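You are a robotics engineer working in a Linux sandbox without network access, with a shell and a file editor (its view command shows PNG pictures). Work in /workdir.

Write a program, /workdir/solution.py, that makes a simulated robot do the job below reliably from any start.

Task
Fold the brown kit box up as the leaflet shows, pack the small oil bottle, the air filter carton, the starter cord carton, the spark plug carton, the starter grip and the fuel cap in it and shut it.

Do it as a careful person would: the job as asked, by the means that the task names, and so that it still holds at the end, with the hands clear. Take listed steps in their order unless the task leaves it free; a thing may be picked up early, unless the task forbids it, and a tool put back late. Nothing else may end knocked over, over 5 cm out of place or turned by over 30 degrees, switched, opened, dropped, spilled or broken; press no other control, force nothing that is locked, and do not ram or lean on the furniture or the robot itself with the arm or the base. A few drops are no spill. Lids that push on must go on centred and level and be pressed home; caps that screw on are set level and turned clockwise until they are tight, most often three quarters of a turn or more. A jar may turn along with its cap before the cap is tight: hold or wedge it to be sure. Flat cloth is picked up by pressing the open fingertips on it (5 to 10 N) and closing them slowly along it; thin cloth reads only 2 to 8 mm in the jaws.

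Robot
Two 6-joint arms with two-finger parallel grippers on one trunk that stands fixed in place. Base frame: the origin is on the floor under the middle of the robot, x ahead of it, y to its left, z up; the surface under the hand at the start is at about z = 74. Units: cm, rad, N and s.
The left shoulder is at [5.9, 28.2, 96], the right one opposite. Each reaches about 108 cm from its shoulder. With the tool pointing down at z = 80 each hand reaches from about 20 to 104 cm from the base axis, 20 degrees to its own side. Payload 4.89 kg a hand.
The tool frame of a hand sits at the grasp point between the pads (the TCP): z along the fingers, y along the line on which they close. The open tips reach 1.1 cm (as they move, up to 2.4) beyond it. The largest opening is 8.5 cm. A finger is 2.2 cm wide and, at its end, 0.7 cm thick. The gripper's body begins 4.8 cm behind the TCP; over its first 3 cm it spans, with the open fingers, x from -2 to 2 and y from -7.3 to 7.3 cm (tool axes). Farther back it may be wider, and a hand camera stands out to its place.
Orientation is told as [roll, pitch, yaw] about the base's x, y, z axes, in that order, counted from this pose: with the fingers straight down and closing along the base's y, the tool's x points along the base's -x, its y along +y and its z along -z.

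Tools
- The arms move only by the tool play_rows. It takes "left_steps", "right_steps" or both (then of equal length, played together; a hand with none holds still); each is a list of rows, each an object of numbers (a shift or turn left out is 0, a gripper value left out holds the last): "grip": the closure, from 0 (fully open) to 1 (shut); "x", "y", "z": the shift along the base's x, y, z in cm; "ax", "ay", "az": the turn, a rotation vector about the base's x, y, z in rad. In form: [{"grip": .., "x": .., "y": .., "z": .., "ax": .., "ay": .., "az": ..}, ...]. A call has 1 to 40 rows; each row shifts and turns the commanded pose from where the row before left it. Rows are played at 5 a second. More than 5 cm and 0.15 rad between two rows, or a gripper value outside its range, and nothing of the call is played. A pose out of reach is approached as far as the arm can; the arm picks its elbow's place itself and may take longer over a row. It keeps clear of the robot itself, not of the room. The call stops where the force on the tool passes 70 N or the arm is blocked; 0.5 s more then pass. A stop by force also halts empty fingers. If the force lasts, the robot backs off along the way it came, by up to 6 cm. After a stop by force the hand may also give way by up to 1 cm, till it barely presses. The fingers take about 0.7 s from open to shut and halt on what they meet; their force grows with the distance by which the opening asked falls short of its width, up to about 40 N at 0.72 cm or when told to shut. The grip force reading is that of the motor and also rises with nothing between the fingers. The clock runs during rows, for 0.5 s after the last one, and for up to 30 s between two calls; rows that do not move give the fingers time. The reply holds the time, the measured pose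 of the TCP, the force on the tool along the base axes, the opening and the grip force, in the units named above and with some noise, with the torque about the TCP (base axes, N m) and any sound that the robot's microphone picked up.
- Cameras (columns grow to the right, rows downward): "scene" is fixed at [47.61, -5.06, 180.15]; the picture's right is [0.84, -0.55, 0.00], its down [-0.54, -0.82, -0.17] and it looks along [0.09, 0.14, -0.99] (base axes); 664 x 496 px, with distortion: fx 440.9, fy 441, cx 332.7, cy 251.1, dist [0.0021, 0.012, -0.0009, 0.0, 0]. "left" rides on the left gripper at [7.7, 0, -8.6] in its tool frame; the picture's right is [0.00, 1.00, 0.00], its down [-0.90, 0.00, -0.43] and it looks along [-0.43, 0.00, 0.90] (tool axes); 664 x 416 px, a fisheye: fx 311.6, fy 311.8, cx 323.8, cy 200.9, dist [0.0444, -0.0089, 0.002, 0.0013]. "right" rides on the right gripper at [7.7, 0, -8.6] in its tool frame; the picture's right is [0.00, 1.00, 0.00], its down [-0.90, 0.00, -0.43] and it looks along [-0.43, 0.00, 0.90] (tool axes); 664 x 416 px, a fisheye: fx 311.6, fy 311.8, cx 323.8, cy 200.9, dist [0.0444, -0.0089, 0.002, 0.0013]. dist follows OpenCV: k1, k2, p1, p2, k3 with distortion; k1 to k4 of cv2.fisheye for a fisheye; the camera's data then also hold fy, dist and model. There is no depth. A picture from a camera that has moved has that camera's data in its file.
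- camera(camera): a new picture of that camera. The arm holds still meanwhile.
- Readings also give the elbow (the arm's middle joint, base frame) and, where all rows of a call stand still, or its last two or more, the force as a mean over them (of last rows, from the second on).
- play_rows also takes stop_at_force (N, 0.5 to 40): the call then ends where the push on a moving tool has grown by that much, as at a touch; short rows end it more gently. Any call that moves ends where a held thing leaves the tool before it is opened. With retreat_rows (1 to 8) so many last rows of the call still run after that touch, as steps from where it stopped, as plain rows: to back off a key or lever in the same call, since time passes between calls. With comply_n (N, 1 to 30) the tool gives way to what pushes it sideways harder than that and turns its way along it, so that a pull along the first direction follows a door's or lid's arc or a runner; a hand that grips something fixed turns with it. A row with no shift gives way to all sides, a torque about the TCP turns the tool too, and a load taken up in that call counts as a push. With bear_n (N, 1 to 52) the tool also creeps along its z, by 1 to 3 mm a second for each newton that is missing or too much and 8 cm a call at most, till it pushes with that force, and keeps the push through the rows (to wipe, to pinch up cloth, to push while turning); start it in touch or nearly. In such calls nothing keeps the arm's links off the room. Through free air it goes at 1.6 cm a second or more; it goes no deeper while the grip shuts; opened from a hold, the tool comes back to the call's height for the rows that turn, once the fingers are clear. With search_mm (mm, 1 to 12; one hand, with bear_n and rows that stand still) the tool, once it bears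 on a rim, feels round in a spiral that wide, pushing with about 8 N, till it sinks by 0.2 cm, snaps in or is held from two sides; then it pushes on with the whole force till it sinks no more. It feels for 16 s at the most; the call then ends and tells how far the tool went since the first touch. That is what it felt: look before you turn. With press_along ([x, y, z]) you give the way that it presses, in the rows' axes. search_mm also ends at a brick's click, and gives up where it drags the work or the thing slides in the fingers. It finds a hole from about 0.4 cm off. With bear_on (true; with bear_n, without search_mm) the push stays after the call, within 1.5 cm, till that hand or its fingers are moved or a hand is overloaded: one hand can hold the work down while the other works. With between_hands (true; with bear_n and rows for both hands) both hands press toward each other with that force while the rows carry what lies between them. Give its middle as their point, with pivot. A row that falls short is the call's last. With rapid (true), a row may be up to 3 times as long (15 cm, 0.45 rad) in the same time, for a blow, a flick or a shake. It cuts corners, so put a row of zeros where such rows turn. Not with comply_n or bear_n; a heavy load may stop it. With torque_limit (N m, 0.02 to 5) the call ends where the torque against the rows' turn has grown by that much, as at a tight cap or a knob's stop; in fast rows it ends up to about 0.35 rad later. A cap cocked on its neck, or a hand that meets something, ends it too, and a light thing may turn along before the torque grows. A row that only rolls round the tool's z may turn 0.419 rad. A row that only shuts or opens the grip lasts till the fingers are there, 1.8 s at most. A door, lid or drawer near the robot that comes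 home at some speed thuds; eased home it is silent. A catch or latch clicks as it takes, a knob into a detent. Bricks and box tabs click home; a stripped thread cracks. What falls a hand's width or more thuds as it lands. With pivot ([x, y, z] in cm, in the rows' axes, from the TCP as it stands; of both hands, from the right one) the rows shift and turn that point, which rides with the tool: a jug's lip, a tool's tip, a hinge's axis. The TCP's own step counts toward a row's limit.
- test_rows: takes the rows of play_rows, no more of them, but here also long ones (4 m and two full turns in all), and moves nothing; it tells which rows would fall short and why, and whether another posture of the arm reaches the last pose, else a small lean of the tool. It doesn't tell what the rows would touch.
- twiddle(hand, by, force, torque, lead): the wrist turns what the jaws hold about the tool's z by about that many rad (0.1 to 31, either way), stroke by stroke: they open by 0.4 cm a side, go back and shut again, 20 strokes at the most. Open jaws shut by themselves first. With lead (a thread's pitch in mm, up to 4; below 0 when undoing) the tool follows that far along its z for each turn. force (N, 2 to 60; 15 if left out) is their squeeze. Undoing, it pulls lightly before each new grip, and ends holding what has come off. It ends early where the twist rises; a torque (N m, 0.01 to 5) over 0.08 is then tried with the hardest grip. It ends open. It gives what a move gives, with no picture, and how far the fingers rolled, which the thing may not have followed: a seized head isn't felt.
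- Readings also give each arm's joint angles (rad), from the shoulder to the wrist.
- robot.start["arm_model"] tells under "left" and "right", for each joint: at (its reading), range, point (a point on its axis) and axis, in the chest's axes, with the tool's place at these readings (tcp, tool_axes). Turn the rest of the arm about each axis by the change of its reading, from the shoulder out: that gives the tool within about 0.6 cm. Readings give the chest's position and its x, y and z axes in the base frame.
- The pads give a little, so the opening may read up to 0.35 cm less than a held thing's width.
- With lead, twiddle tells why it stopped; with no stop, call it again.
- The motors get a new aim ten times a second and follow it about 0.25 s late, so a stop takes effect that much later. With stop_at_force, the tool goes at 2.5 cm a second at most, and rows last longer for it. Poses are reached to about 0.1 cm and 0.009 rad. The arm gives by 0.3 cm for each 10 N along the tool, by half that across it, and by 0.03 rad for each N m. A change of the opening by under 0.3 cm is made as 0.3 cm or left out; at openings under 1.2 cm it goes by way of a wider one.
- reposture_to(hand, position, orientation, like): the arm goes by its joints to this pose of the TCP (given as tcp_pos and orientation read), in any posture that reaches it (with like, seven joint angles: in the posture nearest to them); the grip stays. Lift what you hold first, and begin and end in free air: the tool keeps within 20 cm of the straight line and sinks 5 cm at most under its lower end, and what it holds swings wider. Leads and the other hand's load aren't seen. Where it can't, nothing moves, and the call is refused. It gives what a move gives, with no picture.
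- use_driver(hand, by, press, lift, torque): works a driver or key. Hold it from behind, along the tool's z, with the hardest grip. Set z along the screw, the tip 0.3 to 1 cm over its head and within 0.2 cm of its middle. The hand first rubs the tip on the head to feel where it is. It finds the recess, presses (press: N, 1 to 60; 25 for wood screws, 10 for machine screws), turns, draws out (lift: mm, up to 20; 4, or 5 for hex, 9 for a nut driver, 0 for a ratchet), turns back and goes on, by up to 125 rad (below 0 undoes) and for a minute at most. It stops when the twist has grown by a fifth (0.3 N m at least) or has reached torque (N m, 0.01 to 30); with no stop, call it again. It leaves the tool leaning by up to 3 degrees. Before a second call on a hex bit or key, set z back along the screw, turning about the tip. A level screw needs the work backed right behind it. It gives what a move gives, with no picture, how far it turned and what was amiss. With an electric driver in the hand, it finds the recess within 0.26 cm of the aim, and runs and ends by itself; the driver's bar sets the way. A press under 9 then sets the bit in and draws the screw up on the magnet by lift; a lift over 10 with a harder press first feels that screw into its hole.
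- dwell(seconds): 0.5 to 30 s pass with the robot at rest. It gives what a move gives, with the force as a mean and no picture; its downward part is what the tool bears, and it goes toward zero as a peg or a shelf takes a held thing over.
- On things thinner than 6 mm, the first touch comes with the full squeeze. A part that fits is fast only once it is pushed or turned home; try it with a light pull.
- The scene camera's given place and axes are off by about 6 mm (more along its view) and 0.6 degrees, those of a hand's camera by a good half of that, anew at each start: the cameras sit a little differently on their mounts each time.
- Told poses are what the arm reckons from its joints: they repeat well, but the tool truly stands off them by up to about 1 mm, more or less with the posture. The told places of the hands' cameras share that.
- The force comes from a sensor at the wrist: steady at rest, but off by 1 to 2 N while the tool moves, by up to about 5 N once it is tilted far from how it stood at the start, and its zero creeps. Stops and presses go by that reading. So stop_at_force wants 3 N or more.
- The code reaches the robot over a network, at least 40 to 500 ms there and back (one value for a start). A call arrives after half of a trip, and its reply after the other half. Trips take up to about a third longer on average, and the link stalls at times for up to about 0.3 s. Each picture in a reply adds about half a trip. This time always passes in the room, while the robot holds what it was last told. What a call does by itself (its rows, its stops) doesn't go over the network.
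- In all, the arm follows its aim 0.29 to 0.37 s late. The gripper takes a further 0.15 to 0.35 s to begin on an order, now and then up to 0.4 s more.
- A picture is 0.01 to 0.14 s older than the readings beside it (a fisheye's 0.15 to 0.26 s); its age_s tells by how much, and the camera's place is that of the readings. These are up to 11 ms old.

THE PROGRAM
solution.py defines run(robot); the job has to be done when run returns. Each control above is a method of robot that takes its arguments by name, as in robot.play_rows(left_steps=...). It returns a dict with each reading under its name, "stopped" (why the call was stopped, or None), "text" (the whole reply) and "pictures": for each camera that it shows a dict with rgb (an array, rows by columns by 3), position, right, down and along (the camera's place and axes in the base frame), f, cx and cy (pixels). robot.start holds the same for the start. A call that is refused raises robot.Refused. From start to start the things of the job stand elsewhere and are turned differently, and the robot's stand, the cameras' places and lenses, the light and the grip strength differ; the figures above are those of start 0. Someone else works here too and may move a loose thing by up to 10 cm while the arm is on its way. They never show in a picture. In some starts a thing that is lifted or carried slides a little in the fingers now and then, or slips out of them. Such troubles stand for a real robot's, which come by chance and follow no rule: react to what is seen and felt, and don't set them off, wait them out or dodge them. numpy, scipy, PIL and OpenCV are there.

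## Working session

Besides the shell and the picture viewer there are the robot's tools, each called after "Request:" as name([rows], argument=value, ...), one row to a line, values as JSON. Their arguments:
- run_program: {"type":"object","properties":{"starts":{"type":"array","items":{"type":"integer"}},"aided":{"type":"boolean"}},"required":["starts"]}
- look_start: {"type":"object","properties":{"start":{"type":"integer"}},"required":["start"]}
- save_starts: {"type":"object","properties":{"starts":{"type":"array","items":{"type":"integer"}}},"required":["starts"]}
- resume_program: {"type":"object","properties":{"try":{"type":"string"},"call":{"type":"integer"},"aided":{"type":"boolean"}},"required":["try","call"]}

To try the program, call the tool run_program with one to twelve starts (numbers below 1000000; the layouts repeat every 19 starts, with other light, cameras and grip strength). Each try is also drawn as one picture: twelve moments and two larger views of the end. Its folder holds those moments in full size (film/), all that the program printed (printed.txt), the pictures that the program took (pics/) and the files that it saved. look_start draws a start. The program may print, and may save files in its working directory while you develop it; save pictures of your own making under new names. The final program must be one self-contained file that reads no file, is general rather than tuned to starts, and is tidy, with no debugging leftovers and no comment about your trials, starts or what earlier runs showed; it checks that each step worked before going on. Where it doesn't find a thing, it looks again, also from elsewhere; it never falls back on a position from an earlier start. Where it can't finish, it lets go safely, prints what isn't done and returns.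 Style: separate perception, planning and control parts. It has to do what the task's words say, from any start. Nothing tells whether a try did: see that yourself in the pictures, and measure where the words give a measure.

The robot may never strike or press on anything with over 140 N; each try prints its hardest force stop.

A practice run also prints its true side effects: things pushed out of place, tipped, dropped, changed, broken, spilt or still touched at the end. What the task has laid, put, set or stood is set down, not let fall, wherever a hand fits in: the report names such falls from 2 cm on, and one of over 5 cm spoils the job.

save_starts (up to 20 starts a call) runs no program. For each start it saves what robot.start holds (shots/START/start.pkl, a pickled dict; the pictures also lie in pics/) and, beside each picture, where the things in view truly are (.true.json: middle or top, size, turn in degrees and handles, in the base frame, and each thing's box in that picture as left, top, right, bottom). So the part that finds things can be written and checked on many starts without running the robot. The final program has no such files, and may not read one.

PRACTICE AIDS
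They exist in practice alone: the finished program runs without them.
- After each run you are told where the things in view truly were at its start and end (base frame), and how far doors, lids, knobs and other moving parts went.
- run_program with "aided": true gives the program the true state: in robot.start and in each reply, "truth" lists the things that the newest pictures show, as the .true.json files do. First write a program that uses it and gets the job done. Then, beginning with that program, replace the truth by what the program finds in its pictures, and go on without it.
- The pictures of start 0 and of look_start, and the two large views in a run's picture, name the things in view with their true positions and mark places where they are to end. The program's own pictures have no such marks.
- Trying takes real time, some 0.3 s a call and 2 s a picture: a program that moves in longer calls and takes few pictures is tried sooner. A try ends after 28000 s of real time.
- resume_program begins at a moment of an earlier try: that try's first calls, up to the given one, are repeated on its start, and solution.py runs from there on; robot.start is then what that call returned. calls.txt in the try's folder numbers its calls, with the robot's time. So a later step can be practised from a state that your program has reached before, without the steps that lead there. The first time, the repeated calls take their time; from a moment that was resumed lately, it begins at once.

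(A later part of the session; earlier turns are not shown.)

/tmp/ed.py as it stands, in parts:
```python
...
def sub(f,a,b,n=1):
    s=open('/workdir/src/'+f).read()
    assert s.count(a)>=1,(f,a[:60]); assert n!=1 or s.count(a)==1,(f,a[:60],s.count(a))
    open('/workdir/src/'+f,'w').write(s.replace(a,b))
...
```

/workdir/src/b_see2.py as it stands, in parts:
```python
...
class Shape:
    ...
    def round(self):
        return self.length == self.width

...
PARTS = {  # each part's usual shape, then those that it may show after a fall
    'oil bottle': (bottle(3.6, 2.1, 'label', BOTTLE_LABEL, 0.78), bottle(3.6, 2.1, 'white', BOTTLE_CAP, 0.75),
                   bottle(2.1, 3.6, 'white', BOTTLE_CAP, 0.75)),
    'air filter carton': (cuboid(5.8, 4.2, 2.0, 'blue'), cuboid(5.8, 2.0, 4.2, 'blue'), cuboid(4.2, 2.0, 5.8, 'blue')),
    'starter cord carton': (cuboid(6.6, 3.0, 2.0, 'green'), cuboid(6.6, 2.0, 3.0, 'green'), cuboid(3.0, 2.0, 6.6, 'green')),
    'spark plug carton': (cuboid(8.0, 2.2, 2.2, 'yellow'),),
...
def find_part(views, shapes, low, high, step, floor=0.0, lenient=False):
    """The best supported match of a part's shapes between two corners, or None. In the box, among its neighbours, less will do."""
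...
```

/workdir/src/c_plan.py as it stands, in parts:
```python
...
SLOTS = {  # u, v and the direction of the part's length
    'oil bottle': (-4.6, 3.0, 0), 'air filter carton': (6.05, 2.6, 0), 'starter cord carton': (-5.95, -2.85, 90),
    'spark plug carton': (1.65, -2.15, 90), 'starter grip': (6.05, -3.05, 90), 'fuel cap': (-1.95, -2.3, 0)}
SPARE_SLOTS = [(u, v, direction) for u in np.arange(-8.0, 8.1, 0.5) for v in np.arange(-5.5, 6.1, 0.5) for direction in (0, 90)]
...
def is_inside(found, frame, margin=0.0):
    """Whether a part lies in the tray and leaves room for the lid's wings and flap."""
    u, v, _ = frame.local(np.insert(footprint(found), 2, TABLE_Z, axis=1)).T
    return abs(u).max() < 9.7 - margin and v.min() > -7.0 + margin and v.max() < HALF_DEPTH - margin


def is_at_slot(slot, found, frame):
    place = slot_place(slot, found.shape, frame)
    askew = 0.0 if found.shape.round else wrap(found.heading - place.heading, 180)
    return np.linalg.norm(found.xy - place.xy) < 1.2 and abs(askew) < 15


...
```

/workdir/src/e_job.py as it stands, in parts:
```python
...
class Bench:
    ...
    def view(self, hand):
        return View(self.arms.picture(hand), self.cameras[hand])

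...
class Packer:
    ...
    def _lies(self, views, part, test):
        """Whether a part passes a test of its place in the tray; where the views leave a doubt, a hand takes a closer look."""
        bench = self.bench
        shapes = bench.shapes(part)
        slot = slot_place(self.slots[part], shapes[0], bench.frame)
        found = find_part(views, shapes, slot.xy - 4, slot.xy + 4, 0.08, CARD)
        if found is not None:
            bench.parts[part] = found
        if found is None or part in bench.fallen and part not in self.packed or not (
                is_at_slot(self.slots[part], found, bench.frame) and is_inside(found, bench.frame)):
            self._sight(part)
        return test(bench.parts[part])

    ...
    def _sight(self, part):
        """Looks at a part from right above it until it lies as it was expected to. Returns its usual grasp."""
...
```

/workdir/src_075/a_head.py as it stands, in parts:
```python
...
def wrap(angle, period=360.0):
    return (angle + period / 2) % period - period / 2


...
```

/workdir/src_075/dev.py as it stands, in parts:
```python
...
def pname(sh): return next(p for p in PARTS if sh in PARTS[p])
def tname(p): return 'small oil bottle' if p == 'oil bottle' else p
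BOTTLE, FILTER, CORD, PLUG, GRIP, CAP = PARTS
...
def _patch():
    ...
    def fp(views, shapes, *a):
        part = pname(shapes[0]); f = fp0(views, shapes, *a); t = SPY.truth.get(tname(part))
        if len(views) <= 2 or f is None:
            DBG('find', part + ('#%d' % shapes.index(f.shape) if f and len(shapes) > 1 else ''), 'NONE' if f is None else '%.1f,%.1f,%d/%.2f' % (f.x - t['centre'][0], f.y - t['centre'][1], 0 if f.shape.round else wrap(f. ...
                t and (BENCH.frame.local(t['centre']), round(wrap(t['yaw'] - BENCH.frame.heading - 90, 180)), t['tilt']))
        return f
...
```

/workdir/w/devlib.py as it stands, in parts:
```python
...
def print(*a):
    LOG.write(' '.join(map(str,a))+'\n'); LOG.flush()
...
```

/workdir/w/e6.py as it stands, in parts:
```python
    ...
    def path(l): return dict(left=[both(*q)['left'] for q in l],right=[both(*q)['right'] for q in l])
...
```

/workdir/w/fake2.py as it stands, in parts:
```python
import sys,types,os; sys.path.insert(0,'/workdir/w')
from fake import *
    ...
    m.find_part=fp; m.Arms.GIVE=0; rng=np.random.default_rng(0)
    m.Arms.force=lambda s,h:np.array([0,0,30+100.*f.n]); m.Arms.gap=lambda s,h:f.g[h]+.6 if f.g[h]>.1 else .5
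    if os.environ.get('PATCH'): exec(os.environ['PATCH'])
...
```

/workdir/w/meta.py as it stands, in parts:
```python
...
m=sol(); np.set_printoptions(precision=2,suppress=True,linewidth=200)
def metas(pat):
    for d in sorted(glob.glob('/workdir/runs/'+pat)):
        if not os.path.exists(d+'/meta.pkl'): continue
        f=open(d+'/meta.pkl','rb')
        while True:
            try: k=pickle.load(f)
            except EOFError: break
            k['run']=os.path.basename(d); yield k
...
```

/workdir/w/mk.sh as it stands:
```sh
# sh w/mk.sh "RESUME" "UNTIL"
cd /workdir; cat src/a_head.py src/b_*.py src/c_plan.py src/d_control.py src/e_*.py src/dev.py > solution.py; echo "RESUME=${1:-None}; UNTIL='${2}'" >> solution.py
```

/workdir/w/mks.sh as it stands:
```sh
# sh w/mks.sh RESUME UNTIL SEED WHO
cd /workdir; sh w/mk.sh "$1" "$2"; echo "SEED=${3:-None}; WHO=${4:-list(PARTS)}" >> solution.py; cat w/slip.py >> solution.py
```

```bash
cd /workdir; python - <<'P'
import sys; sys.path.insert(0,'/workdir/w')
from ed import *
sub('e_job.py','''        if found is None or part in bench.fallen and part not in self.packed or not (
                is_at_slot(self.slots[part], found, bench.frame) and is_inside(found, bench.frame)):
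            self._sight(part)
''','''        plain = found is not None and is_at_slot(self.slots[part], found, bench.frame) and is_inside(found, bench.frame)
        if not plain or (part in bench.fallen and part not in self.packed):
            self._sight(part)
''')
sub('dev.py',"""'%.1f,%.1f,%d/%.2f' % (f.x - t['centre'][0], f.y - t['centre'][1], 0 if f.shape.round else wrap(f.heading - t['yaw'], 180), f.match),""","""'%.1f,%.1f,%d/%.2f@%.1f' % (f.x - t['centre'][0], f.y - t['centre'][1], 0 if f.shape.round else wrap(f.heading - t['yaw'], 180), f.match, f.floor),""")
sub('dev.py',"if len(views) <= 2 or f is None:","if (len(views) <= 2 or f is None) and not (f is None and len(a) > 3 and a[3] > 1):")
P
sh w/final.sh; python w/fake2.py 0; cat > w/t.py <<'P'
from meta import *
import time
for run,name,part,n0,n1 in (('069_start70','air filter carton','air filter carton',220,999),('072_start70','small oil bottle','oil bottle',136,197),('073_start75','starter cord carton','starter cord carton',216,275),('075_start81','starter grip','starter grip',280,295),('074_start79','spark plug carton','spark plug carton',200,212),('072_start70','fuel cap','fuel cap',424,436)):
    ks=[k for k in metas(run) if k['by'][-1]=='_sight' and n0<k['n']<n1][:2]; t=ks[0]['truth'][name]; xy=np.array(t['centre'][:2]); t0=time.time()
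    print(run,part,t['centre'][2]-74,len(ks),[(fl,f and (m.PARTS[part].index(f.shape),f.xy-xy,round(f.match,2))) for fl in (.3,2.4,5.4) for f in [m.find_part([view(k) for k in ks],m.PARTS[part],xy-12,xy+12,.08,fl)]],round(time.time()-t0,1))
P
cd w; python t.py
```

```text
unused ['_', '__init__', 'run']
2090 lines, widest 140 0 over 140
0 calls 277 t 679 ['old_front1978/oll_front2000/_play1372:c3.4', 'old_front1978/oll_front2006/_play1372:c4.4', 'Stopped because the lid does not stay shut. Not done: shutti']
069_start70 air filter carton 6.400000000000006 2 [(0.3, (0, array([0.7 , 0.72]), 0.81)), (2.4, (0, array([ 0.62, -1.7 ]), 0.78)), (5.4, (0, array([-0.12,  0.29]), 0.96))] 0.9
072_start70 oil bottle 6.299999999999997 2 [(0.3, None), (2.4, (0, array([ 0.64, -0.22]), 0.74)), (5.4, (1, array([-0.5 , -0.16]), 0.99))] 3.2
073_start75 starter cord carton 3.299999999999997 2 [(0.3, (2, array([-0.13, -0.05]), 0.91)), (2.4, (2, array([-0.94, -1.44]), 0.76)), (5.4, None)] 1.1Traceback (most recent call last):
  File "/workdir/w/t.py", line 4, in <module>
    ks=[k for k in metas(run) if k['by'][-1]=='_sight' and n0<k['n']<n1][:2]; t=ks[0]['truth'][name]; xy=np.array(t['centre'][:2]); t0=time.time()
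                                                                                ~~^^^
IndexError: list index out of range
```

```bash
cd /workdir; sed -i 's/np.array(\[0,0,30+100.\*f.n\])/np.array([0,0,30+100.*f.n*("_tuck_lid_in"!=sys._getframe(1).f_code.co_name)])/' w/fake2.py; python w/fake2.py 0; sh w/mks.sh None ""
```

```text
0 calls 239 t 598 ['old_front1978/oll_front2000/_play1372:c3.4', 'old_front1978/oll_front2006/_play1372:c4.4', 'The box is folded, packed and shut.']
```

Request:
run_program(starts=[87,88,89,90,91,92,93,94,95,96,97,98], aided=true)

```text
start 87: the program ran to its end; ended at 2012 s after 931 calls; force stops 0; side effects: kit grip was dropped, not set down; starter grip was let fall 5 cm into its place; picture: runs/076_start87/film.png
truly, at the start (base frame, cm): brown kit box middle [62.7, -1.5, 74.1], turned -162.0 degrees; small oil bottle middle [45.6, -18.7, 75.0], turned 130.0 degrees; brown kit box inside top [62.7, -1.6, 74.3], turned -162.0 degrees; air filter carton middle [59.0, 36.5, 75.0], turned 88.0 degrees; starter cord carton middle [75.5, 36.8, 75.0], turned -27.0 degrees; spark plug carton middle [55.1, 26.1, 75.1], turned -26.0 degrees; starter grip middle [46.4, -29.5, 74.9], turned 95.0 degrees; fuel cap middle [57.2, -43.9, 75.0], turned -56.0 degrees; brown kit box right lid wing middle [57.8, -25.5, 74.1], turned to 0.0 degrees (shut 90.0, open 0.0); brown kit box left front ear middle [71.8, 12.9, 74.1], turned to -0.0 degrees (shut 90.0, open 0.0); brown kit box lid middle [69.2, -21.3, 74.1], turned to 0.0 degrees (shut 90.0, open 0.0); brown kit box right back ear middle [53.5, -15.7, 74.1], turned to 0.0 degrees (shut 90.0, open 0.0); brown kit box lid flap middle [72.3, -30.6, 74.1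], turned to 0.0 degrees (shut 90.0, open 0.0); brown kit box inner wall middle [57.5, 14.2, 74.1], turned to -0.0 degrees (shut 90.0, open 0.0); brown kit box wall top middle [58.4, 11.5, 74.1], turned to -0.0 degrees (shut 90.0, open 0.0); brown kit box back wall middle [66.0, -11.6, 74.1], turned to -0.0 degrees (shut 90.0, open 0.0)
truly, at the end (base frame, cm): brown kit box middle [53.7, -1.0, 74.1], turned -179.0 degrees; small oil bottle middle [60.2, -5.2, 75.3], turned 7.0 degrees; brown kit box inside top [53.7, -1.2, 74.3], turned -179.0 degrees; air filter carton middle [47.7, -4.6, 75.3], turned 170.0 degrees; starter cord carton middle [60.5, 1.5, 75.3], turned -91.0 degrees; spark plug carton middle [56.3, -0.8, 75.4], turned -116.0 degrees; starter grip middle [52.8, -0.1, 75.2], turned 83.0 degrees; fuel cap middle [70.3, -7.0, 75.1], turned -69.0 degrees; brown kit box lid flap middle [54.3, -26.5, 87.5], turned to 49.0 degrees (shut 90.0, open 0.0); brown kit box lid middle [54.1, -19.8, 81.2], turned to -0.7 degrees (shut 90.0, open 0.0); brown kit box left lid wing middle [64.1, -18.8, 83.0], turned to 95.5 degrees (shut 90.0, open 0.0); brown kit box right lid wing middle [44.1, -19.3, 83.0], turned to 94.2 degrees (shut 90.0, open 0.0); brown kit box wall top middle [53.5, 6.8, 79.3], turned to 89.1 degrees (shut 90.0, open 0.0); brown kit box inner wall middle [53.5, 6.4, 76.8], turned to 90.1 degrees (shut 90.0, open 0.0); brown kit box front wall middle [53.5, 7.1, 76.7], turned to 89.4 degrees (shut 90.0, open 0.0); brown kit box back wall middle [53.9, -11.3, 75.6], turned to 33.9 degrees (shut 90.0, open 0.0)
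truly, parts that move: brown kit box right lid wing turns from 90 (shut) to 0 (open) degrees: 0 at the start, 0 to 163.3 on the way, 94.2 at the end; brown kit box left front ear turns from 90 (shut) to 0 (open) degrees: -0 at the start, -60.8 to 158.1 on the way, 89.6 at the end; brown kit box lid turns from 90 (shut) to 0 (open) degrees: 0 at the start, -0.7 to 0.2 on the way, -0.7 at the end; brown kit box right back ear turns from 90 (shut) to 0 (open) degrees: 0 at the start, -47.9 to 158.3 on the way, 87.9 at the end; brown kit box lid flap turns from 90 (shut) to 0 (open) degrees: 0 at the start, 0 to 56.8 on the way, 49 at the end; brown kit box inner wall turns from 90 (shut) to 0 (open) degrees: -0 at the start, -0 to 108 on the way, 90.1 at the end; brown kit box wall top turns from 90 (shut) to 0 (open) degrees: -0 at the start, -0.2 to 97.6 on the way, 89.1 at the end; brown kit box back wall turns from 90 (shut) to 0 (open) degrees: -0 at the start, -0.1 to 86.9 on the way, 33.9 at the end
Stopped because dev end. Not done: packing, shutting the lid.

start 88: the program ran to its end; ended at 1121 s after 509 calls; force stops 0; side effects: kit cord was dropped, not set down; kit oil was dropped, not set down; kit cap was dropped, not set down; small oil bottle was let fall 8 cm into its place; starter cord carton was let fall 8 cm into its place; fuel cap was let fall 6 cm into its place; picture: runs/076_start88/film.png
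truly, at the start (base frame, cm): brown kit box middle [55.9, 17.7, 74.1], turned -165.0 degrees; small oil bottle middle [58.7, -26.5, 75.0], turned 90.0 degrees; brown kit box inside top [56.0, 17.5, 74.3], turned -165.0 degrees; air filter carton middle [77.1, 50.1, 75.0], turned 8.0 degrees; starter cord carton middle [74.3, 40.7, 75.0], turned 178.0 degrees; spark plug carton middle [46.7, 41.9, 75.1], turned -114.0 degrees; starter grip middle [44.7, -20.3, 74.9], turned -130.0 degrees; fuel cap middle [72.1, -25.6, 75.0], turned 19.0 degrees; brown kit box lid flap middle [63.8, -11.9, 74.1], turned to 0.0 degrees (shut 90.0, open 0.0); brown kit box lid middle [61.3, -2.5, 74.1], turned to 0.0 degrees (shut 90.0, open 0.0); brown kit box inner wall middle [51.7, 33.6, 74.1], turned to -0.0 degrees (shut 90.0, open 0.0); brown kit box wall top middle [52.4, 30.9, 74.1], turned to -0.0 degrees (shut 90.0, open 0.0); brown kit box left lid wing middle [73.1, 0.3, 74.1], turned to 0.0 degrees (shut 90.0, open 0.0); brown kit box front wall middle [53.2, 28.1, 74.1], turned to -0.0 degrees (shut 90.0, open 0.0); brown kit box right lid wing middle [49.6, -6.0, 74.1], turned to 0.0 degrees (shut 90.0, open 0.0); brown kit box back wall middle [58.7, 7.3, 74.1], turned to -0.0 degrees (shut 90.0, open 0.0)
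truly, at the end (base frame, cm): brown kit box middle [53.3, 6.6, 74.1], turned -180.0 degrees; small oil bottle middle [58.2, 3.5, 75.3], turned 180.0 degrees; brown kit box inside top [53.3, 6.4, 74.3], turned -180.0 degrees; air filter carton middle [47.0, 3.9, 75.3], turned 1.0 degrees; starter cord carton middle [59.0, 8.9, 75.3], turned 85.0 degrees; spark plug carton middle [51.6, 8.6, 75.4], turned -89.0 degrees; starter grip middle [70.7, -16.0, 74.9], turned -110.0 degrees; fuel cap middle [52.2, 2.2, 75.4], turned -69.0 degrees; brown kit box right lid wing middle [43.4, -11.4, 83.1], turned to 95.4 degrees (shut 90.0, open 0.0); brown kit box lid middle [53.4, -12.1, 81.3], turned to -0.4 degrees (shut 90.0, open 0.0); brown kit box right back ear middle [45.5, -1.4, 76.7], turned to 88.1 degrees (shut 90.0, open 0.0); brown kit box wall top middle [53.2, 14.5, 79.3], turned to 89.6 degrees (shut 90.0, open 0.0); brown kit box left lid wing middle [63.3, -11.3, 83.1], turned to 96.7 degrees (shut 90.0, open 0.0); brown kit box back wall middle [53.3, -3.7, 75.6], turned to 34.2 degrees (shut 90.0, open 0.0); brown kit box lid flap middle [53.4, -18.8, 87.6], turned to 48.6 degrees (shut 90.0, open 0.0); brown kit box left back ear middle [61.1, -1.3, 76.7], turned to 87.8 degrees (shut 90.0, open 0.0)
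truly, parts that move: brown kit box lid flap turns from 90 (shut) to 0 (open) degrees: 0 at the start, 0 to 56 on the way, 48.6 at the end; brown kit box lid turns from 90 (shut) to 0 (open) degrees: 0 at the start, -0.4 to 0.2 on the way, -0.4 at the end; brown kit box inner wall turns from 90 (shut) to 0 (open) degrees: -0 at the start, -0 to 109.4 on the way, 89.6 at the end; brown kit box wall top turns from 90 (shut) to 0 (open) degrees: -0 at the start, -0 to 97.2 on the way, 89.6 at the end; brown kit box left lid wing turns from 90 (shut) to 0 (open) degrees: 0 at the start, 0 to 167.4 on the way, 96.7 at the end; brown kit box front wall turns from 90 (shut) to 0 (open) degrees: -0 at the start, -0.1 to 90.5 on the way, 89.4 at the end; brown kit box right lid wing turns from 90 (shut) to 0 (open) degrees: 0 at the start, 0 to 165.4 on the way, 95.4 at the end; brown kit box back wall turns from 90 (shut) to 0 (open) degrees: -0 at the start, -0.2 to 86.2 on the way, 34.2 at the end
Stopped because dev end. Not done: packing, shutting the lid.

start 89: the program ran to its end; ended at 1124 s after 494 calls; force stops 0; side effects: starter cord carton was let fall 4 cm into its place; picture: runs/076_start89/film.png
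truly, at the start (base frame, cm): brown kit box middle [55.4, 10.7, 74.1], turned 169.0 degrees; small oil bottle middle [66.2, -25.4, 75.0], turned -119.0 degrees; brown kit box inside top [55.3, 10.6, 74.3], turned 169.0 degrees; air filter carton middle [61.3, 36.6, 75.0], turned 173.0 degrees; starter cord carton middle [78.8, 43.3, 75.0], turned 60.0 degrees; spark plug carton middle [51.5, 37.2, 75.1], turned 164.0 degrees; starter grip middle [82.2, -32.2, 74.9], turned -67.0 degrees; fuel cap middle [57.7, -36.4, 75.0], turned 24.0 degrees; brown kit box lid flap middle [49.3, -19.3, 74.1], turned to 0.0 degrees (shut 90.0, open 0.0); brown kit box lid middle [51.2, -9.8, 74.1], turned to 0.0 degrees (shut 90.0, open 0.0); brown kit box left lid wing middle [63.1, -12.5, 74.1], turned to 0.0 degrees (shut 90.0, open 0.0); brown kit box inner wall middle [58.7, 26.9, 74.1], turned to -0.0 degrees (shut 90.0, open 0.0); brown kit box right lid wing middle [39.2, -7.7, 74.1], turned to 0.0 degrees (shut 90.0, open 0.0); brown kit box back wall middle [53.2, 0.2, 74.1], turned to -0.0 degrees (shut 90.0, open 0.0); brown kit box wall top middle [58.1, 24.1, 74.1], turned to -0.0 degrees (shut 90.0, open 0.0); brown kit box left back ear middle [66.2, -2.3, 74.1], turned to 0.0 degrees (shut 90.0, open 0.0)
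truly, at the end (base frame, cm): brown kit box middle [52.6, 7.7, 74.1], turned -179.0 degrees; brown kit box wall top middle [52.5, 15.6, 79.3], turned to 89.8 degrees (shut 90.0, open 0.0); brown kit box lid middle [52.7, 7.1, 79.2], turned to 91.6 degrees (shut 90.0, open 0.0); brown kit box lid flap middle [52.5, 14.8, 77.0], turned to 88.3 degrees (shut 90.0, open 0.0); brown kit box inner wall middle [52.5, 15.2, 76.7], turned to 89.5 degrees (shut 90.0, open 0.0); brown kit box front wall middle [52.5, 15.9, 76.7], turned to 89.4 degrees (shut 90.0, open 0.0); brown kit box back wall middle [52.8, -0.5, 76.7], turned to 88.9 degrees (shut 90.0, open 0.0); brown kit box right lid wing middle [42.6, 7.2, 77.2], turned to 94.1 degrees (shut 90.0, open 0.0); brown kit box left side middle [63.3, 7.9, 76.7], turned to 89.3 degrees (shut 90.0, open 0.0); brown kit box right side middle [42.0, 7.5, 76.7], turned to 89.3 degrees (shut 90.0, open 0.0); box leaflet middle [88.9, 2.2, 87.3], turned -97.0 degrees
truly, parts that move: brown kit box lid flap turns from 90 (shut) to 0 (open) degrees: 0 at the start, 0 to 122.7 on the way, 88.3 at the end; brown kit box lid turns from 90 (shut) to 0 (open) degrees: 0 at the start, -0.4 to 91.6 on the way, 91.6 at the end; brown kit box left lid wing turns from 90 (shut) to 0 (open) degrees: 0 at the start, 0 to 166.7 on the way, 96.2 at the end; brown kit box inner wall turns from 90 (shut) to 0 (open) degrees: -0 at the start, -0.9 to 109.1 on the way, 89.5 at the end; brown kit box right lid wing turns from 90 (shut) to 0 (open) degrees: 0 at the start, 0 to 163.9 on the way, 94.1 at the end; brown kit box back wall turns from 90 (shut) to 0 (open) degrees: -0 at the start, -0.1 to 90.5 on the way, 88.9 at the end; brown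 kit box wall top turns from 90 (shut) to 0 (open) degrees: -0 at the start, -0 to 97.7 on the way, 89.8 at the end; brown kit box left back ear turns from 90 (shut) to 0 (open) degrees: 0 at the start, -56.1 to 158.6 on the way, 89.5 at the end
The box is folded, packed and shut.

start 90: the program ran to its end; ended at 1444 s after 658 calls; force stops 0; side effects: kit oil was dropped, not set down; kit cap was dropped, not set down; small oil bottle was let fall 9 cm into its place; fuel cap was let fall 7 cm into its place; picture: runs/076_start90/film.png
truly, at the start (base frame, cm): brown kit box middle [70.7, 8.8, 74.1], turned -177.0 degrees; small oil bottle middle [60.9, -34.9, 75.0], turned 138.0 degrees; brown kit box inside top [70.7, 8.6, 74.3], turned -177.0 degrees; air filter carton middle [71.6, 36.2, 75.0], turned -86.0 degrees; starter cord carton middle [66.6, 48.0, 75.0], turned -164.0 degrees; spark plug carton middle [54.9, 40.0, 75.1], turned 32.0 degrees; starter grip middle [53.9, -22.1, 74.9], turned 113.0 degrees; fuel cap middle [88.2, -27.0, 75.0], turned 113.0 degrees; brown kit box lid flap middle [72.5, -21.9, 74.1], turned to 0.0 degrees (shut 90.0, open 0.0); brown kit box right lid wing middle [59.8, -13.1, 74.1], turned to 0.0 degrees (shut 90.0, open 0.0); brown kit box inner wall middle [69.8, 25.2, 74.1], turned to -0.0 degrees (shut 90.0, open 0.0); brown kit box lid middle [71.9, -12.1, 74.1], turned to 0.0 degrees (shut 90.0, open 0.0); brown kit box wall top middle [69.9, 22.4, 74.1], turned to -0.0 degrees (shut 90.0, open 0.0); brown kit box front wall middle [70.1, 19.5, 74.1], turned to -0.0 degrees (shut 90.0, open 0.0); brown kit box right back ear middle [58.1, -2.6, 74.1], turned to 0.0 degrees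 (shut 90.0, open 0.0); brown kit box right front ear middle [56.9, 18.8, 74.1], turned to -0.0 degrees (shut 90.0, open 0.0)
truly, at the end (base frame, cm): brown kit box middle [62.9, 7.7, 74.1], turned -178.0 degrees; small oil bottle middle [78.8, 4.6, 75.8], turned 179.0 degrees; brown kit box inside top [62.9, 7.6, 74.3], turned -178.0 degrees; air filter carton middle [57.1, 4.9, 75.3], turned 2.0 degrees; starter cord carton middle [68.9, 10.7, 75.3], turned -89.0 degrees; spark plug carton middle [61.3, 9.9, 75.4], turned -88.0 degrees; starter grip middle [56.9, 10.6, 75.2], turned 91.0 degrees; fuel cap middle [65.0, 10.0, 75.3], turned 113.0 degrees; brown kit box wall top middle [62.7, 15.6, 79.3], turned to 89.5 degrees (shut 90.0, open 0.0); brown kit box inner wall middle [62.7, 15.2, 76.8], turned to 89.7 degrees (shut 90.0, open 0.0); brown kit box front wall middle [62.7, 15.9, 76.7], turned to 89.4 degrees (shut 90.0, open 0.0); brown kit box left side middle [73.6, 8.0, 76.7], turned to 89.2 degrees (shut 90.0, open 0.0); brown kit box right front ear middle [54.9, 15.4, 76.7], turned to 89.6 degrees (shut 90.0, open 0.0); brown kit box left back ear middle [71.0, -0.1, 76.7], turned to 85.8 degrees (shut 90.0, open 0.0); brown kit box right side middle [52.2, 7.4, 76.7], turned to 89.2 degrees (shut 90.0, open 0.0); brown kit box right back ear middle [55.3, -0.4, 76.7], turned to 88.8 degrees (shut 90.0, open 0.0)
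truly, parts that move: brown kit box lid flap turns from 90 (shut) to 0 (open) degrees: 0 at the start, 0 to 56.8 on the way, 48.5 at the end; brown kit box right lid wing turns from 90 (shut) to 0 (open) degrees: 0 at the start, 0 to 163.9 on the way, 94.5 at the end; brown kit box inner wall turns from 90 (shut) to 0 (open) degrees: -0 at the start, -0 to 109.6 on the way, 89.7 at the end; brown kit box lid turns from 90 (shut) to 0 (open) degrees: 0 at the start, -0.3 to 0.2 on the way, -0.3 at the end; brown kit box wall top turns from 90 (shut) to 0 (open) degrees: -0 at the start, -0 to 97.7 on the way, 89.5 at the end; brown kit box front wall turns from 90 (shut) to 0 (open) degrees: -0 at the start, -0.1 to 90.5 on the way, 89.4 at the end; brown kit box right back ear turns from 90 (shut) to 0 (open) degrees: 0 at the start, -43.9 to 159.9 on the way, 88.8 at the end; brown kit box right front ear turns from 90 (shut) to 0 (open) degrees: -0 at the start, -43.9 to 157.7 on the way, 89.6 at the end
Stopped because dev end. Not done: packing, shutting the lid.

start 91: the program ran to its end; ended at 1290 s after 548 calls; force stops 0; side effects: kit oil was dropped, not set down; kit cord was dropped, not set down; kit cap was dropped, not set down; small oil bottle was let fall 9 cm into its place; starter cord carton was let fall 7 cm into its place; fuel cap was let fall 7 cm into its place; picture: runs/076_start91/film.png
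truly, at the start (base frame, cm): brown kit box middle [55.2, -2.7, 74.1], turned -168.0 degrees; small oil bottle middle [41.1, -27.2, 75.0], turned 154.0 degrees; brown kit box inside top [55.2, -2.8, 74.3], turned -168.0 degrees; air filter carton middle [42.8, 35.9, 75.0], turned 148.0 degrees; starter cord carton middle [64.4, 40.8, 75.0], turned 111.0 degrees; spark plug carton middle [53.7, 35.1, 75.1], turned 10.0 degrees; starter grip middle [48.6, -43.2, 74.9], turned 166.0 degrees; fuel cap middle [40.9, -38.2, 75.0], turned -31.0 degrees; brown kit box lid middle [59.6, -23.1, 74.1], turned to 0.0 degrees (shut 90.0, open 0.0); brown kit box back wall middle [57.5, -13.1, 74.1], turned to -0.0 degrees (shut 90.0, open 0.0); brown kit box right lid wing middle [47.8, -26.0, 74.1], turned to 0.0 degrees (shut 90.0, open 0.0); brown kit box right back ear middle [44.6, -15.9, 74.1], turned to 0.0 degrees (shut 90.0, open 0.0); brown kit box lid flap middle [61.7, -32.6, 74.1], turned to 0.0 degrees (shut 90.0, open 0.0); brown kit box inner wall middle [51.7, 13.4, 74.1], turned to -0.0 degrees (shut 90.0, open 0.0); brown kit box wall top middle [52.3, 10.6, 74.1], turned to -0.0 degrees (shut 90.0, open 0.0); brown kit box left lid wing middle [71.6, -20.8, 74.1], turned to 0.0 degrees (shut 90.0, open 0.0)
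truly, at the end (base frame, cm): brown kit box wall top middle [47.9, 7.8, 79.2], turned to 91.4 degrees (shut 90.0, open 0.0); brown kit box lid middle [48.0, -0.7, 79.2], turned to 92.9 degrees (shut 90.0, open 0.0); brown kit box lid flap middle [47.9, 7.0, 77.0], turned to 86.5 degrees (shut 90.0, open 0.0); brown kit box front wall middle [47.9, 8.1, 76.7], turned to 89.4 degrees (shut 90.0, open 0.0); brown kit box inner wall middle [47.9, 7.4, 76.7], turned to 88.0 degrees (shut 90.0, open 0.0); brown kit box back wall middle [48.0, -8.3, 76.7], turned to 87.6 degrees (shut 90.0, open 0.0); brown kit box right lid wing middle [38.0, -0.5, 77.2], turned to 95.3 degrees (shut 90.0, open 0.0); brown kit box left side middle [58.6, 0.0, 76.7], turned to 89.4 degrees (shut 90.0, open 0.0); brown kit box right side middle [37.3, -0.1, 76.7], turned to 89.4 degrees (shut 90.0, open 0.0); box leaflet middle [84.6, 0.1, 87.3], turned -89.0 degrees
truly, parts that move: brown kit box lid turns from 90 (shut) to 0 (open) degrees: 0 at the start, -0.5 to 93 on the way, 92.9 at the end; brown kit box back wall turns from 90 (shut) to 0 (open) degrees: -0 at the start, -0.1 to 90.5 on the way, 87.6 at the end; brown kit box right lid wing turns from 90 (shut) to 0 (open) degrees: 0 at the start, 0 to 165.8 on the way, 95.3 at the end; brown kit box right back ear turns from 90 (shut) to 0 (open) degrees: 0 at the start, -58.6 to 157.5 on the way, 89.4 at the end; brown kit box lid flap turns from 90 (shut) to 0 (open) degrees: 0 at the start, 0 to 119 on the way, 86.5 at the end; brown kit box inner wall turns from 90 (shut) to 0 (open) degrees: -0 at the start, -0 to 109.1 on the way, 88 at the end; brown kit box wall top turns from 90 (shut) to 0 (open) degrees: -0 at the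 start, -0.1 to 97.5 on the way, 91.4 at the end; brown kit box left lid wing turns from 90 (shut) to 0 (open) degrees: 0 at the start, 0 to 165.4 on the way, 95.6 at the end
The box is folded, packed and shut.

start 92: the program ran to its end; ended at 1052 s after 490 calls; force stops 0; side effects: kit filter was dropped, not set down; kit plug was dropped, not set down; air filter carton was let fall 9 cm into its place; spark plug carton was let fall 8 cm into its place; picture: runs/076_start92/film.png
truly, at the start (base frame, cm): brown kit box middle [74.1, -6.5, 74.1], turned 22.0 degrees; small oil bottle middle [67.9, -31.9, 75.0], turned -151.0 degrees; brown kit box inside top [74.0, -6.3, 74.3], turned 22.0 degrees; air filter carton middle [72.5, 53.1, 75.0], turned 77.0 degrees; starter cord carton middle [80.3, 41.0, 75.0], turned 154.0 degrees; spark plug carton middle [60.0, 43.5, 75.1], turned -44.0 degrees; starter grip middle [57.3, -27.4, 74.9], turned -34.0 degrees; fuel cap middle [93.4, -27.9, 75.0], turned 100.0 degrees; brown kit box lid flap middle [62.4, 21.9, 74.1], turned to 0.0 degrees (shut 90.0, open 0.0); brown kit box right lid wing middle [77.2, 17.8, 74.1], turned to 0.0 degrees (shut 90.0, open 0.0); brown kit box lid middle [66.1, 12.9, 74.1], turned to 0.0 degrees (shut 90.0, open 0.0); brown kit box left side middle [61.8, -11.5, 74.1], turned to 0.0 degrees (shut 90.0, open 0.0); brown kit box right back ear middle [82.2, 8.4, 74.1], turned to 0.0 degrees (shut 90.0, open 0.0); brown kit box left front ear middle [65.9, -21.4, 74.1], turned to -0.0 degrees (shut 90.0, open 0.0); brown kit box left lid wing middle [54.7, 8.6, 74.1], turned to 0.0 degrees (shut 90.0, open 0.0); brown kit box back wall middle [70.0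, 3.4, 74.1], turned to -0.0 degrees (shut 90.0, open 0.0)
truly, at the end (base frame, cm): brown kit box wall top middle [63.0, -15.2, 79.2], turned to 91.0 degrees (shut 90.0, open 0.0); brown kit box lid middle [62.9, -6.6, 79.2], turned to 92.4 degrees (shut 90.0, open 0.0); brown kit box lid flap middle [63.0, -14.4, 77.0], turned to 87.3 degrees (shut 90.0, open 0.0); brown kit box front wall middle [63.0, -15.5, 76.7], turned to 89.4 degrees (shut 90.0, open 0.0); brown kit box inner wall middle [63.0, -14.8, 76.7], turned to 88.3 degrees (shut 90.0, open 0.0); brown kit box back wall middle [62.9, 0.9, 76.7], turned to 88.0 degrees (shut 90.0, open 0.0); brown kit box left lid wing middle [52.8, -7.0, 77.2], turned to 93.1 degrees (shut 90.0, open 0.0); brown kit box left side middle [52.2, -7.4, 76.7], turned to 89.3 degrees (shut 90.0, open 0.0); brown kit box right side middle [73.6, -7.3, 76.7], turned to 89.3 degrees (shut 90.0, open 0.0)
truly, parts that move: brown kit box lid flap turns from 90 (shut) to 0 (open) degrees: 0 at the start, 0 to 117.8 on the way, 87.3 at the end; brown kit box right lid wing turns from 90 (shut) to 0 (open) degrees: 0 at the start, 0 to 163.7 on the way, 93.7 at the end; brown kit box lid turns from 90 (shut) to 0 (open) degrees: 0 at the start, -0.4 to 92.4 on the way, 92.4 at the end; brown kit box left side turns from 90 (shut) to 0 (open) degrees: 0 at the start, 0 to 151.1 on the way, 89.3 at the end; brown kit box right back ear turns from 90 (shut) to 0 (open) degrees: 0 at the start, -48.6 to 157.5 on the way, 89.5 at the end; brown kit box left front ear turns from 90 (shut) to 0 (open) degrees: -0 at the start, -44.9 to 158.7 on the way, 89.6 at the end; brown kit box left lid wing turns from 90 (shut) to 0 (open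) degrees: 0 at the start, 0 to 162.7 on the way, 93.1 at the end; brown kit box back wall turns from 90 (shut) to 0 (open) degrees: -0 at the start, -0.1 to 90.5 on the way, 88 at the end
The box is folded, packed and shut.

start 93: the program ran to its end; ended at 1105 s after 450 calls; force stops 1, the hardest at 70 N; side effects: kit cord was dropped, not set down; kit oil was dropped, not set down; kit cap was dropped, not set down; small oil bottle was let fall 6 cm into its place; starter cord carton was let fall 7 cm into its place; fuel cap was let fall 8 cm into its place; picture: runs/076_start93/film.png
truly, at the start (base frame, cm): brown kit box middle [74.3, -5.8, 74.1], turned -164.0 degrees; small oil bottle middle [75.1, -48.9, 75.0], turned -97.0 degrees; brown kit box inside top [74.3, -6.0, 74.3], turned -164.0 degrees; air filter carton middle [87.3, 24.4, 75.0], turned 102.0 degrees; starter cord carton middle [55.8, 32.2, 75.0], turned -1.0 degrees; spark plug carton middle [96.6, 30.0, 75.1], turned 126.0 degrees; starter grip middle [54.5, -26.7, 74.9], turned 87.0 degrees; fuel cap middle [82.2, -42.7, 75.0], turned 102.0 degrees; brown kit box inner wall middle [69.7, 10.0, 74.1], turned to -0.0 degrees (shut 90.0, open 0.0); brown kit box wall top middle [70.5, 7.2, 74.1], turned to -0.0 degrees (shut 90.0, open 0.0); brown kit box right lid wing middle [68.5, -29.6, 74.1], turned to 0.0 degrees (shut 90.0, open 0.0); brown kit box front wall middle [71.3, 4.5, 74.1], turned to -0.0 degrees (shut 90.0, open 0.0); brown kit box right back ear middle [64.6, -19.8, 74.1], turned to 0.0 degrees (shut 90.0, open 0.0); brown kit box right front ear middle [58.6, 0.8, 74.1], turned to -0.0 degrees (shut 90.0, open 0.0); brown kit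 box left front ear middle [84.0, 8.2, 74.1], turned to -0.0 degrees (shut 90.0, open 0.0); brown kit box right side middle [61.6, -9.5, 74.1], turned to 0.0 degrees (shut 90.0, open 0.0)
truly, at the end (base frame, cm): brown kit box middle [63.1, -0.3, 74.1], turned 180.0 degrees; small oil bottle middle [77.0, -6.2, 78.0], turned 102.0 degrees; brown kit box inside top [63.1, -0.4, 74.3], turned 180.0 degrees; air filter carton middle [56.9, -3.0, 75.3], turned -180.0 degrees; starter cord carton middle [69.1, 2.4, 75.3], turned -93.0 degrees; spark plug carton middle [61.5, 1.7, 75.4], turned 89.0 degrees; starter grip middle [57.1, 2.8, 75.8], turned 90.0 degrees; fuel cap middle [68.0, -4.9, 75.3], turned 145.0 degrees; brown kit box lid flap middle [63.0, -25.6, 87.7], turned to 48.7 degrees (shut 90.0, open 0.0); brown kit box lid middle [63.0, -19.0, 81.3], turned to -0.4 degrees (shut 90.0, open 0.0); brown kit box left lid wing middle [73.0, -18.2, 83.1], turned to 96.0 degrees (shut 90.0, open 0.0); brown kit box right lid wing middle [53.0, -18.1, 83.1], turned to 94.6 degrees (shut 90.0, open 0.0); brown kit box wall top middle [63.1, 7.6, 79.2], turned to 91.3 degrees (shut 90.0, open 0.0); brown kit box front wall middle [63.1, 7.9, 76.7], turned to 89.4 degrees (shut 90.0, open 0.0); brown kit box inner wall middle [63.1, 7.2, 76.7], turned to 87.9 degrees (shut 90.0, open 0.0); brown kit box back wall middle [63.1, -10.6, 75.6], turned to 34.3 degrees (shut 90.0, open 0.0)
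truly, parts that move: brown kit box inner wall turns from 90 (shut) to 0 (open) degrees: -0 at the start, -0 to 108.6 on the way, 87.9 at the end; brown kit box wall top turns from 90 (shut) to 0 (open) degrees: -0 at the start, -0.1 to 97.7 on the way, 91.3 at the end; brown kit box right lid wing turns from 90 (shut) to 0 (open) degrees: 0 at the start, 0 to 163.7 on the way, 94.6 at the end; brown kit box front wall turns from 90 (shut) to 0 (open) degrees: -0 at the start, -0.1 to 90.5 on the way, 89.4 at the end; brown kit box right back ear turns from 90 (shut) to 0 (open) degrees: 0 at the start, -47.5 to 158.3 on the way, 88.3 at the end; brown kit box right front ear turns from 90 (shut) to 0 (open) degrees: -0 at the start, -47.6 to 160.3 on the way, 89.6 at the end; brown kit box left front ear turns from 90 (shut) to 0 (open) degrees: -0 at the start, -55 to 158.6 on the way, 89.6 at the end; brown kit box right side turns from 90 (shut) to 0 (open) degrees: 0 at the start, 0 to 151.8 on the way, 89.3 at the end
Stopped because dev end. Not done: packing, shutting the lid.

start 94: the program ran to its end; ended at 1482 s after 682 calls; force stops 0; side effects: kit filter was dropped, not set down; kit plug was dropped, not set down; air filter carton was let fall 6 cm into its place; spark plug carton was let fall 7 cm into its place; picture: runs/076_start94/film.png
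truly, at the start (base frame, cm): brown kit box middle [69.0, 6.2, 74.1], turned 175.0 degrees; small oil bottle middle [70.5, -35.7, 75.0], turned 114.0 degrees; brown kit box inside top [69.0, 6.0, 74.3], turned 175.0 degrees; air filter carton middle [70.9, 35.7, 75.0], turned 154.0 degrees; starter cord carton middle [59.3, 51.8, 75.0], turned -42.0 degrees; spark plug carton middle [89.4, 43.6, 75.1], turned 46.0 degrees; starter grip middle [87.1, -21.6, 74.9], turned -12.0 degrees; fuel cap middle [87.7, -34.8, 75.0], turned -120.0 degrees; brown kit box inner wall middle [70.3, 22.6, 74.1], turned to -0.0 degrees (shut 90.0, open 0.0); brown kit box wall top middle [70.1, 19.7, 74.1], turned to -0.0 degrees (shut 90.0, open 0.0); brown kit box right front ear middle [56.7, 18.0, 74.1], turned to -0.0 degrees (shut 90.0, open 0.0); brown kit box front wall middle [69.8, 16.9, 74.1], turned to -0.0 degrees (shut 90.0, open 0.0); short shank middle [63.8, -80.1, 82.7], turned -90.0 degrees; short shank middle [63.8, -85.7, 82.7], turned -90.0 degrees; brown kit box left front ear middle [83.0, 15.8, 74.1], turned to -0.0 degrees (shut 90.0, open 0.0); shank stand middle [62.3, -82.9, 75.8], turned -90.0 degrees
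truly, at the end (base frame, cm): brown kit box wall top middle [63.8, 14.7, 79.3], turned to 90.0 degrees (shut 90.0, open 0.0); brown kit box lid middle [63.9, 6.3, 79.2], turned to 90.4 degrees (shut 90.0, open 0.0); brown kit box lid flap middle [63.8, 13.9, 77.1], turned to 89.7 degrees (shut 90.0, open 0.0); brown kit box front wall middle [63.8, 15.0, 76.7], turned to 89.4 degrees (shut 90.0, open 0.0); brown kit box inner wall middle [63.8, 14.3, 76.7], turned to 89.2 degrees (shut 90.0, open 0.0); brown kit box back wall middle [63.9, -1.4, 76.7], turned to 89.8 degrees (shut 90.0, open 0.0); brown kit box right lid wing middle [53.8, 6.6, 77.3], turned to 93.6 degrees (shut 90.0, open 0.0); brown kit box right side middle [53.2, 6.8, 76.7], turned to 89.2 degrees (shut 90.0, open 0.0); brown kit box left side middle [74.5, 6.8, 76.7], turned to 89.2 degrees (shut 90.0, open 0.0); box leaflet middle [98.7, 16.7, 87.3], turned -90.0 degrees
truly, parts that move: brown kit box inner wall turns from 90 (shut) to 0 (open) degrees: -0 at the start, -1 to 109.6 on the way, 89.2 at the end; brown kit box wall top turns from 90 (shut) to 0 (open) degrees: -0 at the start, -0 to 97.9 on the way, 90 at the end; brown kit box right front ear turns from 90 (shut) to 0 (open) degrees: -0 at the start, -40.7 to 158.4 on the way, 89.6 at the end; brown kit box front wall turns from 90 (shut) to 0 (open) degrees: -0 at the start, -0 to 90.5 on the way, 89.4 at the end; brown kit box left front ear turns from 90 (shut) to 0 (open) degrees: -0 at the start, -42.1 to 158.6 on the way, 89.6 at the end; brown kit box lid flap turns from 90 (shut) to 0 (open) degrees: 0 at the start, 0 to 122.3 on the way, 89.7 at the end; brown kit box lid turns from 90 (shut) to 0 (open) degrees: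 0 at the start, -0.8 to 90.4 on the way, 90.4 at the end; brown kit box left lid wing turns from 90 (shut) to 0 (open) degrees: 0 at the start, 0 to 164.4 on the way, 94.8 at the end
The box is folded, packed and shut.

start 95: the program ran to its end; ended at 534 s after 196 calls; force stops 0; side effects: kit oil was dropped, not set down; small oil bottle was let fall 6 cm into its place; picture: runs/076_start95/film.png
truly, at the start (base frame, cm): brown kit box middle [68.6, 5.3, 74.1], turned -144.0 degrees; small oil bottle middle [61.6, -22.2, 75.0], turned 160.0 degrees; brown kit box inside top [68.7, 5.2, 74.3], turned -144.0 degrees; air filter carton middle [68.3, 42.8, 75.0], turned -172.0 degrees; starter cord carton middle [58.7, 36.1, 75.0], turned 86.0 degrees; spark plug carton middle [75.8, 30.7, 75.1], turned 69.0 degrees; starter grip middle [61.5, -40.6, 74.9], turned 167.0 degrees; fuel cap middle [52.4, -13.2, 75.0], turned -36.0 degrees; brown kit box right back ear middle [64.2, -11.1, 74.1], turned to 0.0 degrees (shut 90.0, open 0.0); brown kit box inner wall middle [58.8, 18.5, 74.1], turned to -0.0 degrees (shut 90.0, open 0.0); brown kit box right lid wing middle [71.3, -19.0, 74.1], turned to 0.0 degrees (shut 90.0, open 0.0); brown kit box wall top middle [60.5, 16.3, 74.1], turned to -0.0 degrees (shut 90.0, open 0.0); brown kit box right side middle [57.9, -2.5, 74.1], turned to 0.0 degrees (shut 90.0, open 0.0); brown kit box front wall middle [62.2, 13.9, 74.1], turned to -0.0 degrees (shut 90.0, open 0.0); brown kit box left front ear middle [72.8, 21.8, 74.1], turned to -0.0 degrees (shut 90.0, open 0.0); brown kit box back wall middle [74.9, -3.4, 74.1], turned to -0.0 degrees (shut 90.0, open 0.0)
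truly, at the end (base frame, cm): brown kit box middle [63.0, 6.8, 74.1], turned -178.0 degrees; small oil bottle middle [77.8, 6.3, 75.8], turned 88.0 degrees; brown kit box inside top [63.0, 6.7, 74.3], turned -178.0 degrees; air filter carton middle [68.3, 42.8, 75.0], turned -172.0 degrees; starter cord carton middle [58.7, 36.1, 75.0], turned 86.0 degrees; spark plug carton middle [75.8, 30.7, 75.1], turned 69.0 degrees; starter grip middle [61.5, -40.6, 74.9], turned 167.0 degrees; brown kit box left side middle [73.7, 7.2, 76.7], turned to 89.2 degrees (shut 90.0, open 0.0); brown kit box left front ear middle [70.5, 14.9, 76.7], turned to 89.6 degrees (shut 90.0, open 0.0); brown kit box left back ear middle [71.1, -0.8, 76.7], turned to 88.8 degrees (shut 90.0, open 0.0); brown kit box left lid wing middle [73.6, -10.7, 83.1], turned to 97.1 degrees (shut 90.0, open 0.0); brown kit box wall top middle [62.7, 14.7, 79.3], turned to 89.7 degrees (shut 90.0, open 0.0); brown kit box inner wall middle [62.7, 14.3, 76.7], turned to 89.5 degrees (shut 90.0, open 0.0); brown kit box front wall middle [62.7, 15.0, 76.7], turned to 89.4 degrees (shut 90.0, open 0.0); box leaflet middle [105.5, 6.5, 87.3], turned -91.0 degrees; brown kit box back wall middle [63.4, -3.4, 75.6], turned to 34.4 degrees (shut 90.0, open 0.0)
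truly, parts that move: brown kit box right back ear turns from 90 (shut) to 0 (open) degrees: 0 at the start, -51.1 to 158 on the way, 88.2 at the end; brown kit box inner wall turns from 90 (shut) to 0 (open) degrees: -0 at the start, -0 to 109.4 on the way, 89.5 at the end; brown kit box right lid wing turns from 90 (shut) to 0 (open) degrees: 0 at the start, 0 to 159.4 on the way, 91.8 at the end; brown kit box wall top turns from 90 (shut) to 0 (open) degrees: -0 at the start, -0.1 to 97.3 on the way, 89.7 at the end; brown kit box right side turns from 90 (shut) to 0 (open) degrees: 0 at the start, 0 to 152.8 on the way, 89.2 at the end; brown kit box front wall turns from 90 (shut) to 0 (open) degrees: -0 at the start, -0 to 90.3 on the way, 89.4 at the end; brown kit box left front ear turns from 90 (shut) to 0 (open) degrees: -0 at the start, -44.2 to 160.2 on the way, 89.6 at the end; brown kit box back wall turns from 90 (shut) to 0 (open) degrees: -0 at the start, -0.1 to 86 on the way, 34.4 at the end
Stopped because right hand out of reach, approached as far as the arm can: row 7 (row 7: joint 3 at its end (1 is at the shoulder); short by 1.7 cm and 0.0 rad). Not done: packing, shutting the lid.

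start 96: the program ran to its end; ended at 1711 s after 650 calls; force stops 0; side effects: kit grip was dropped, not set down; kit filter was dropped, not set down; air filter carton was let fall 8 cm into its place; starter grip was let fall 8 cm into its place; picture: runs/076_start96/film.png
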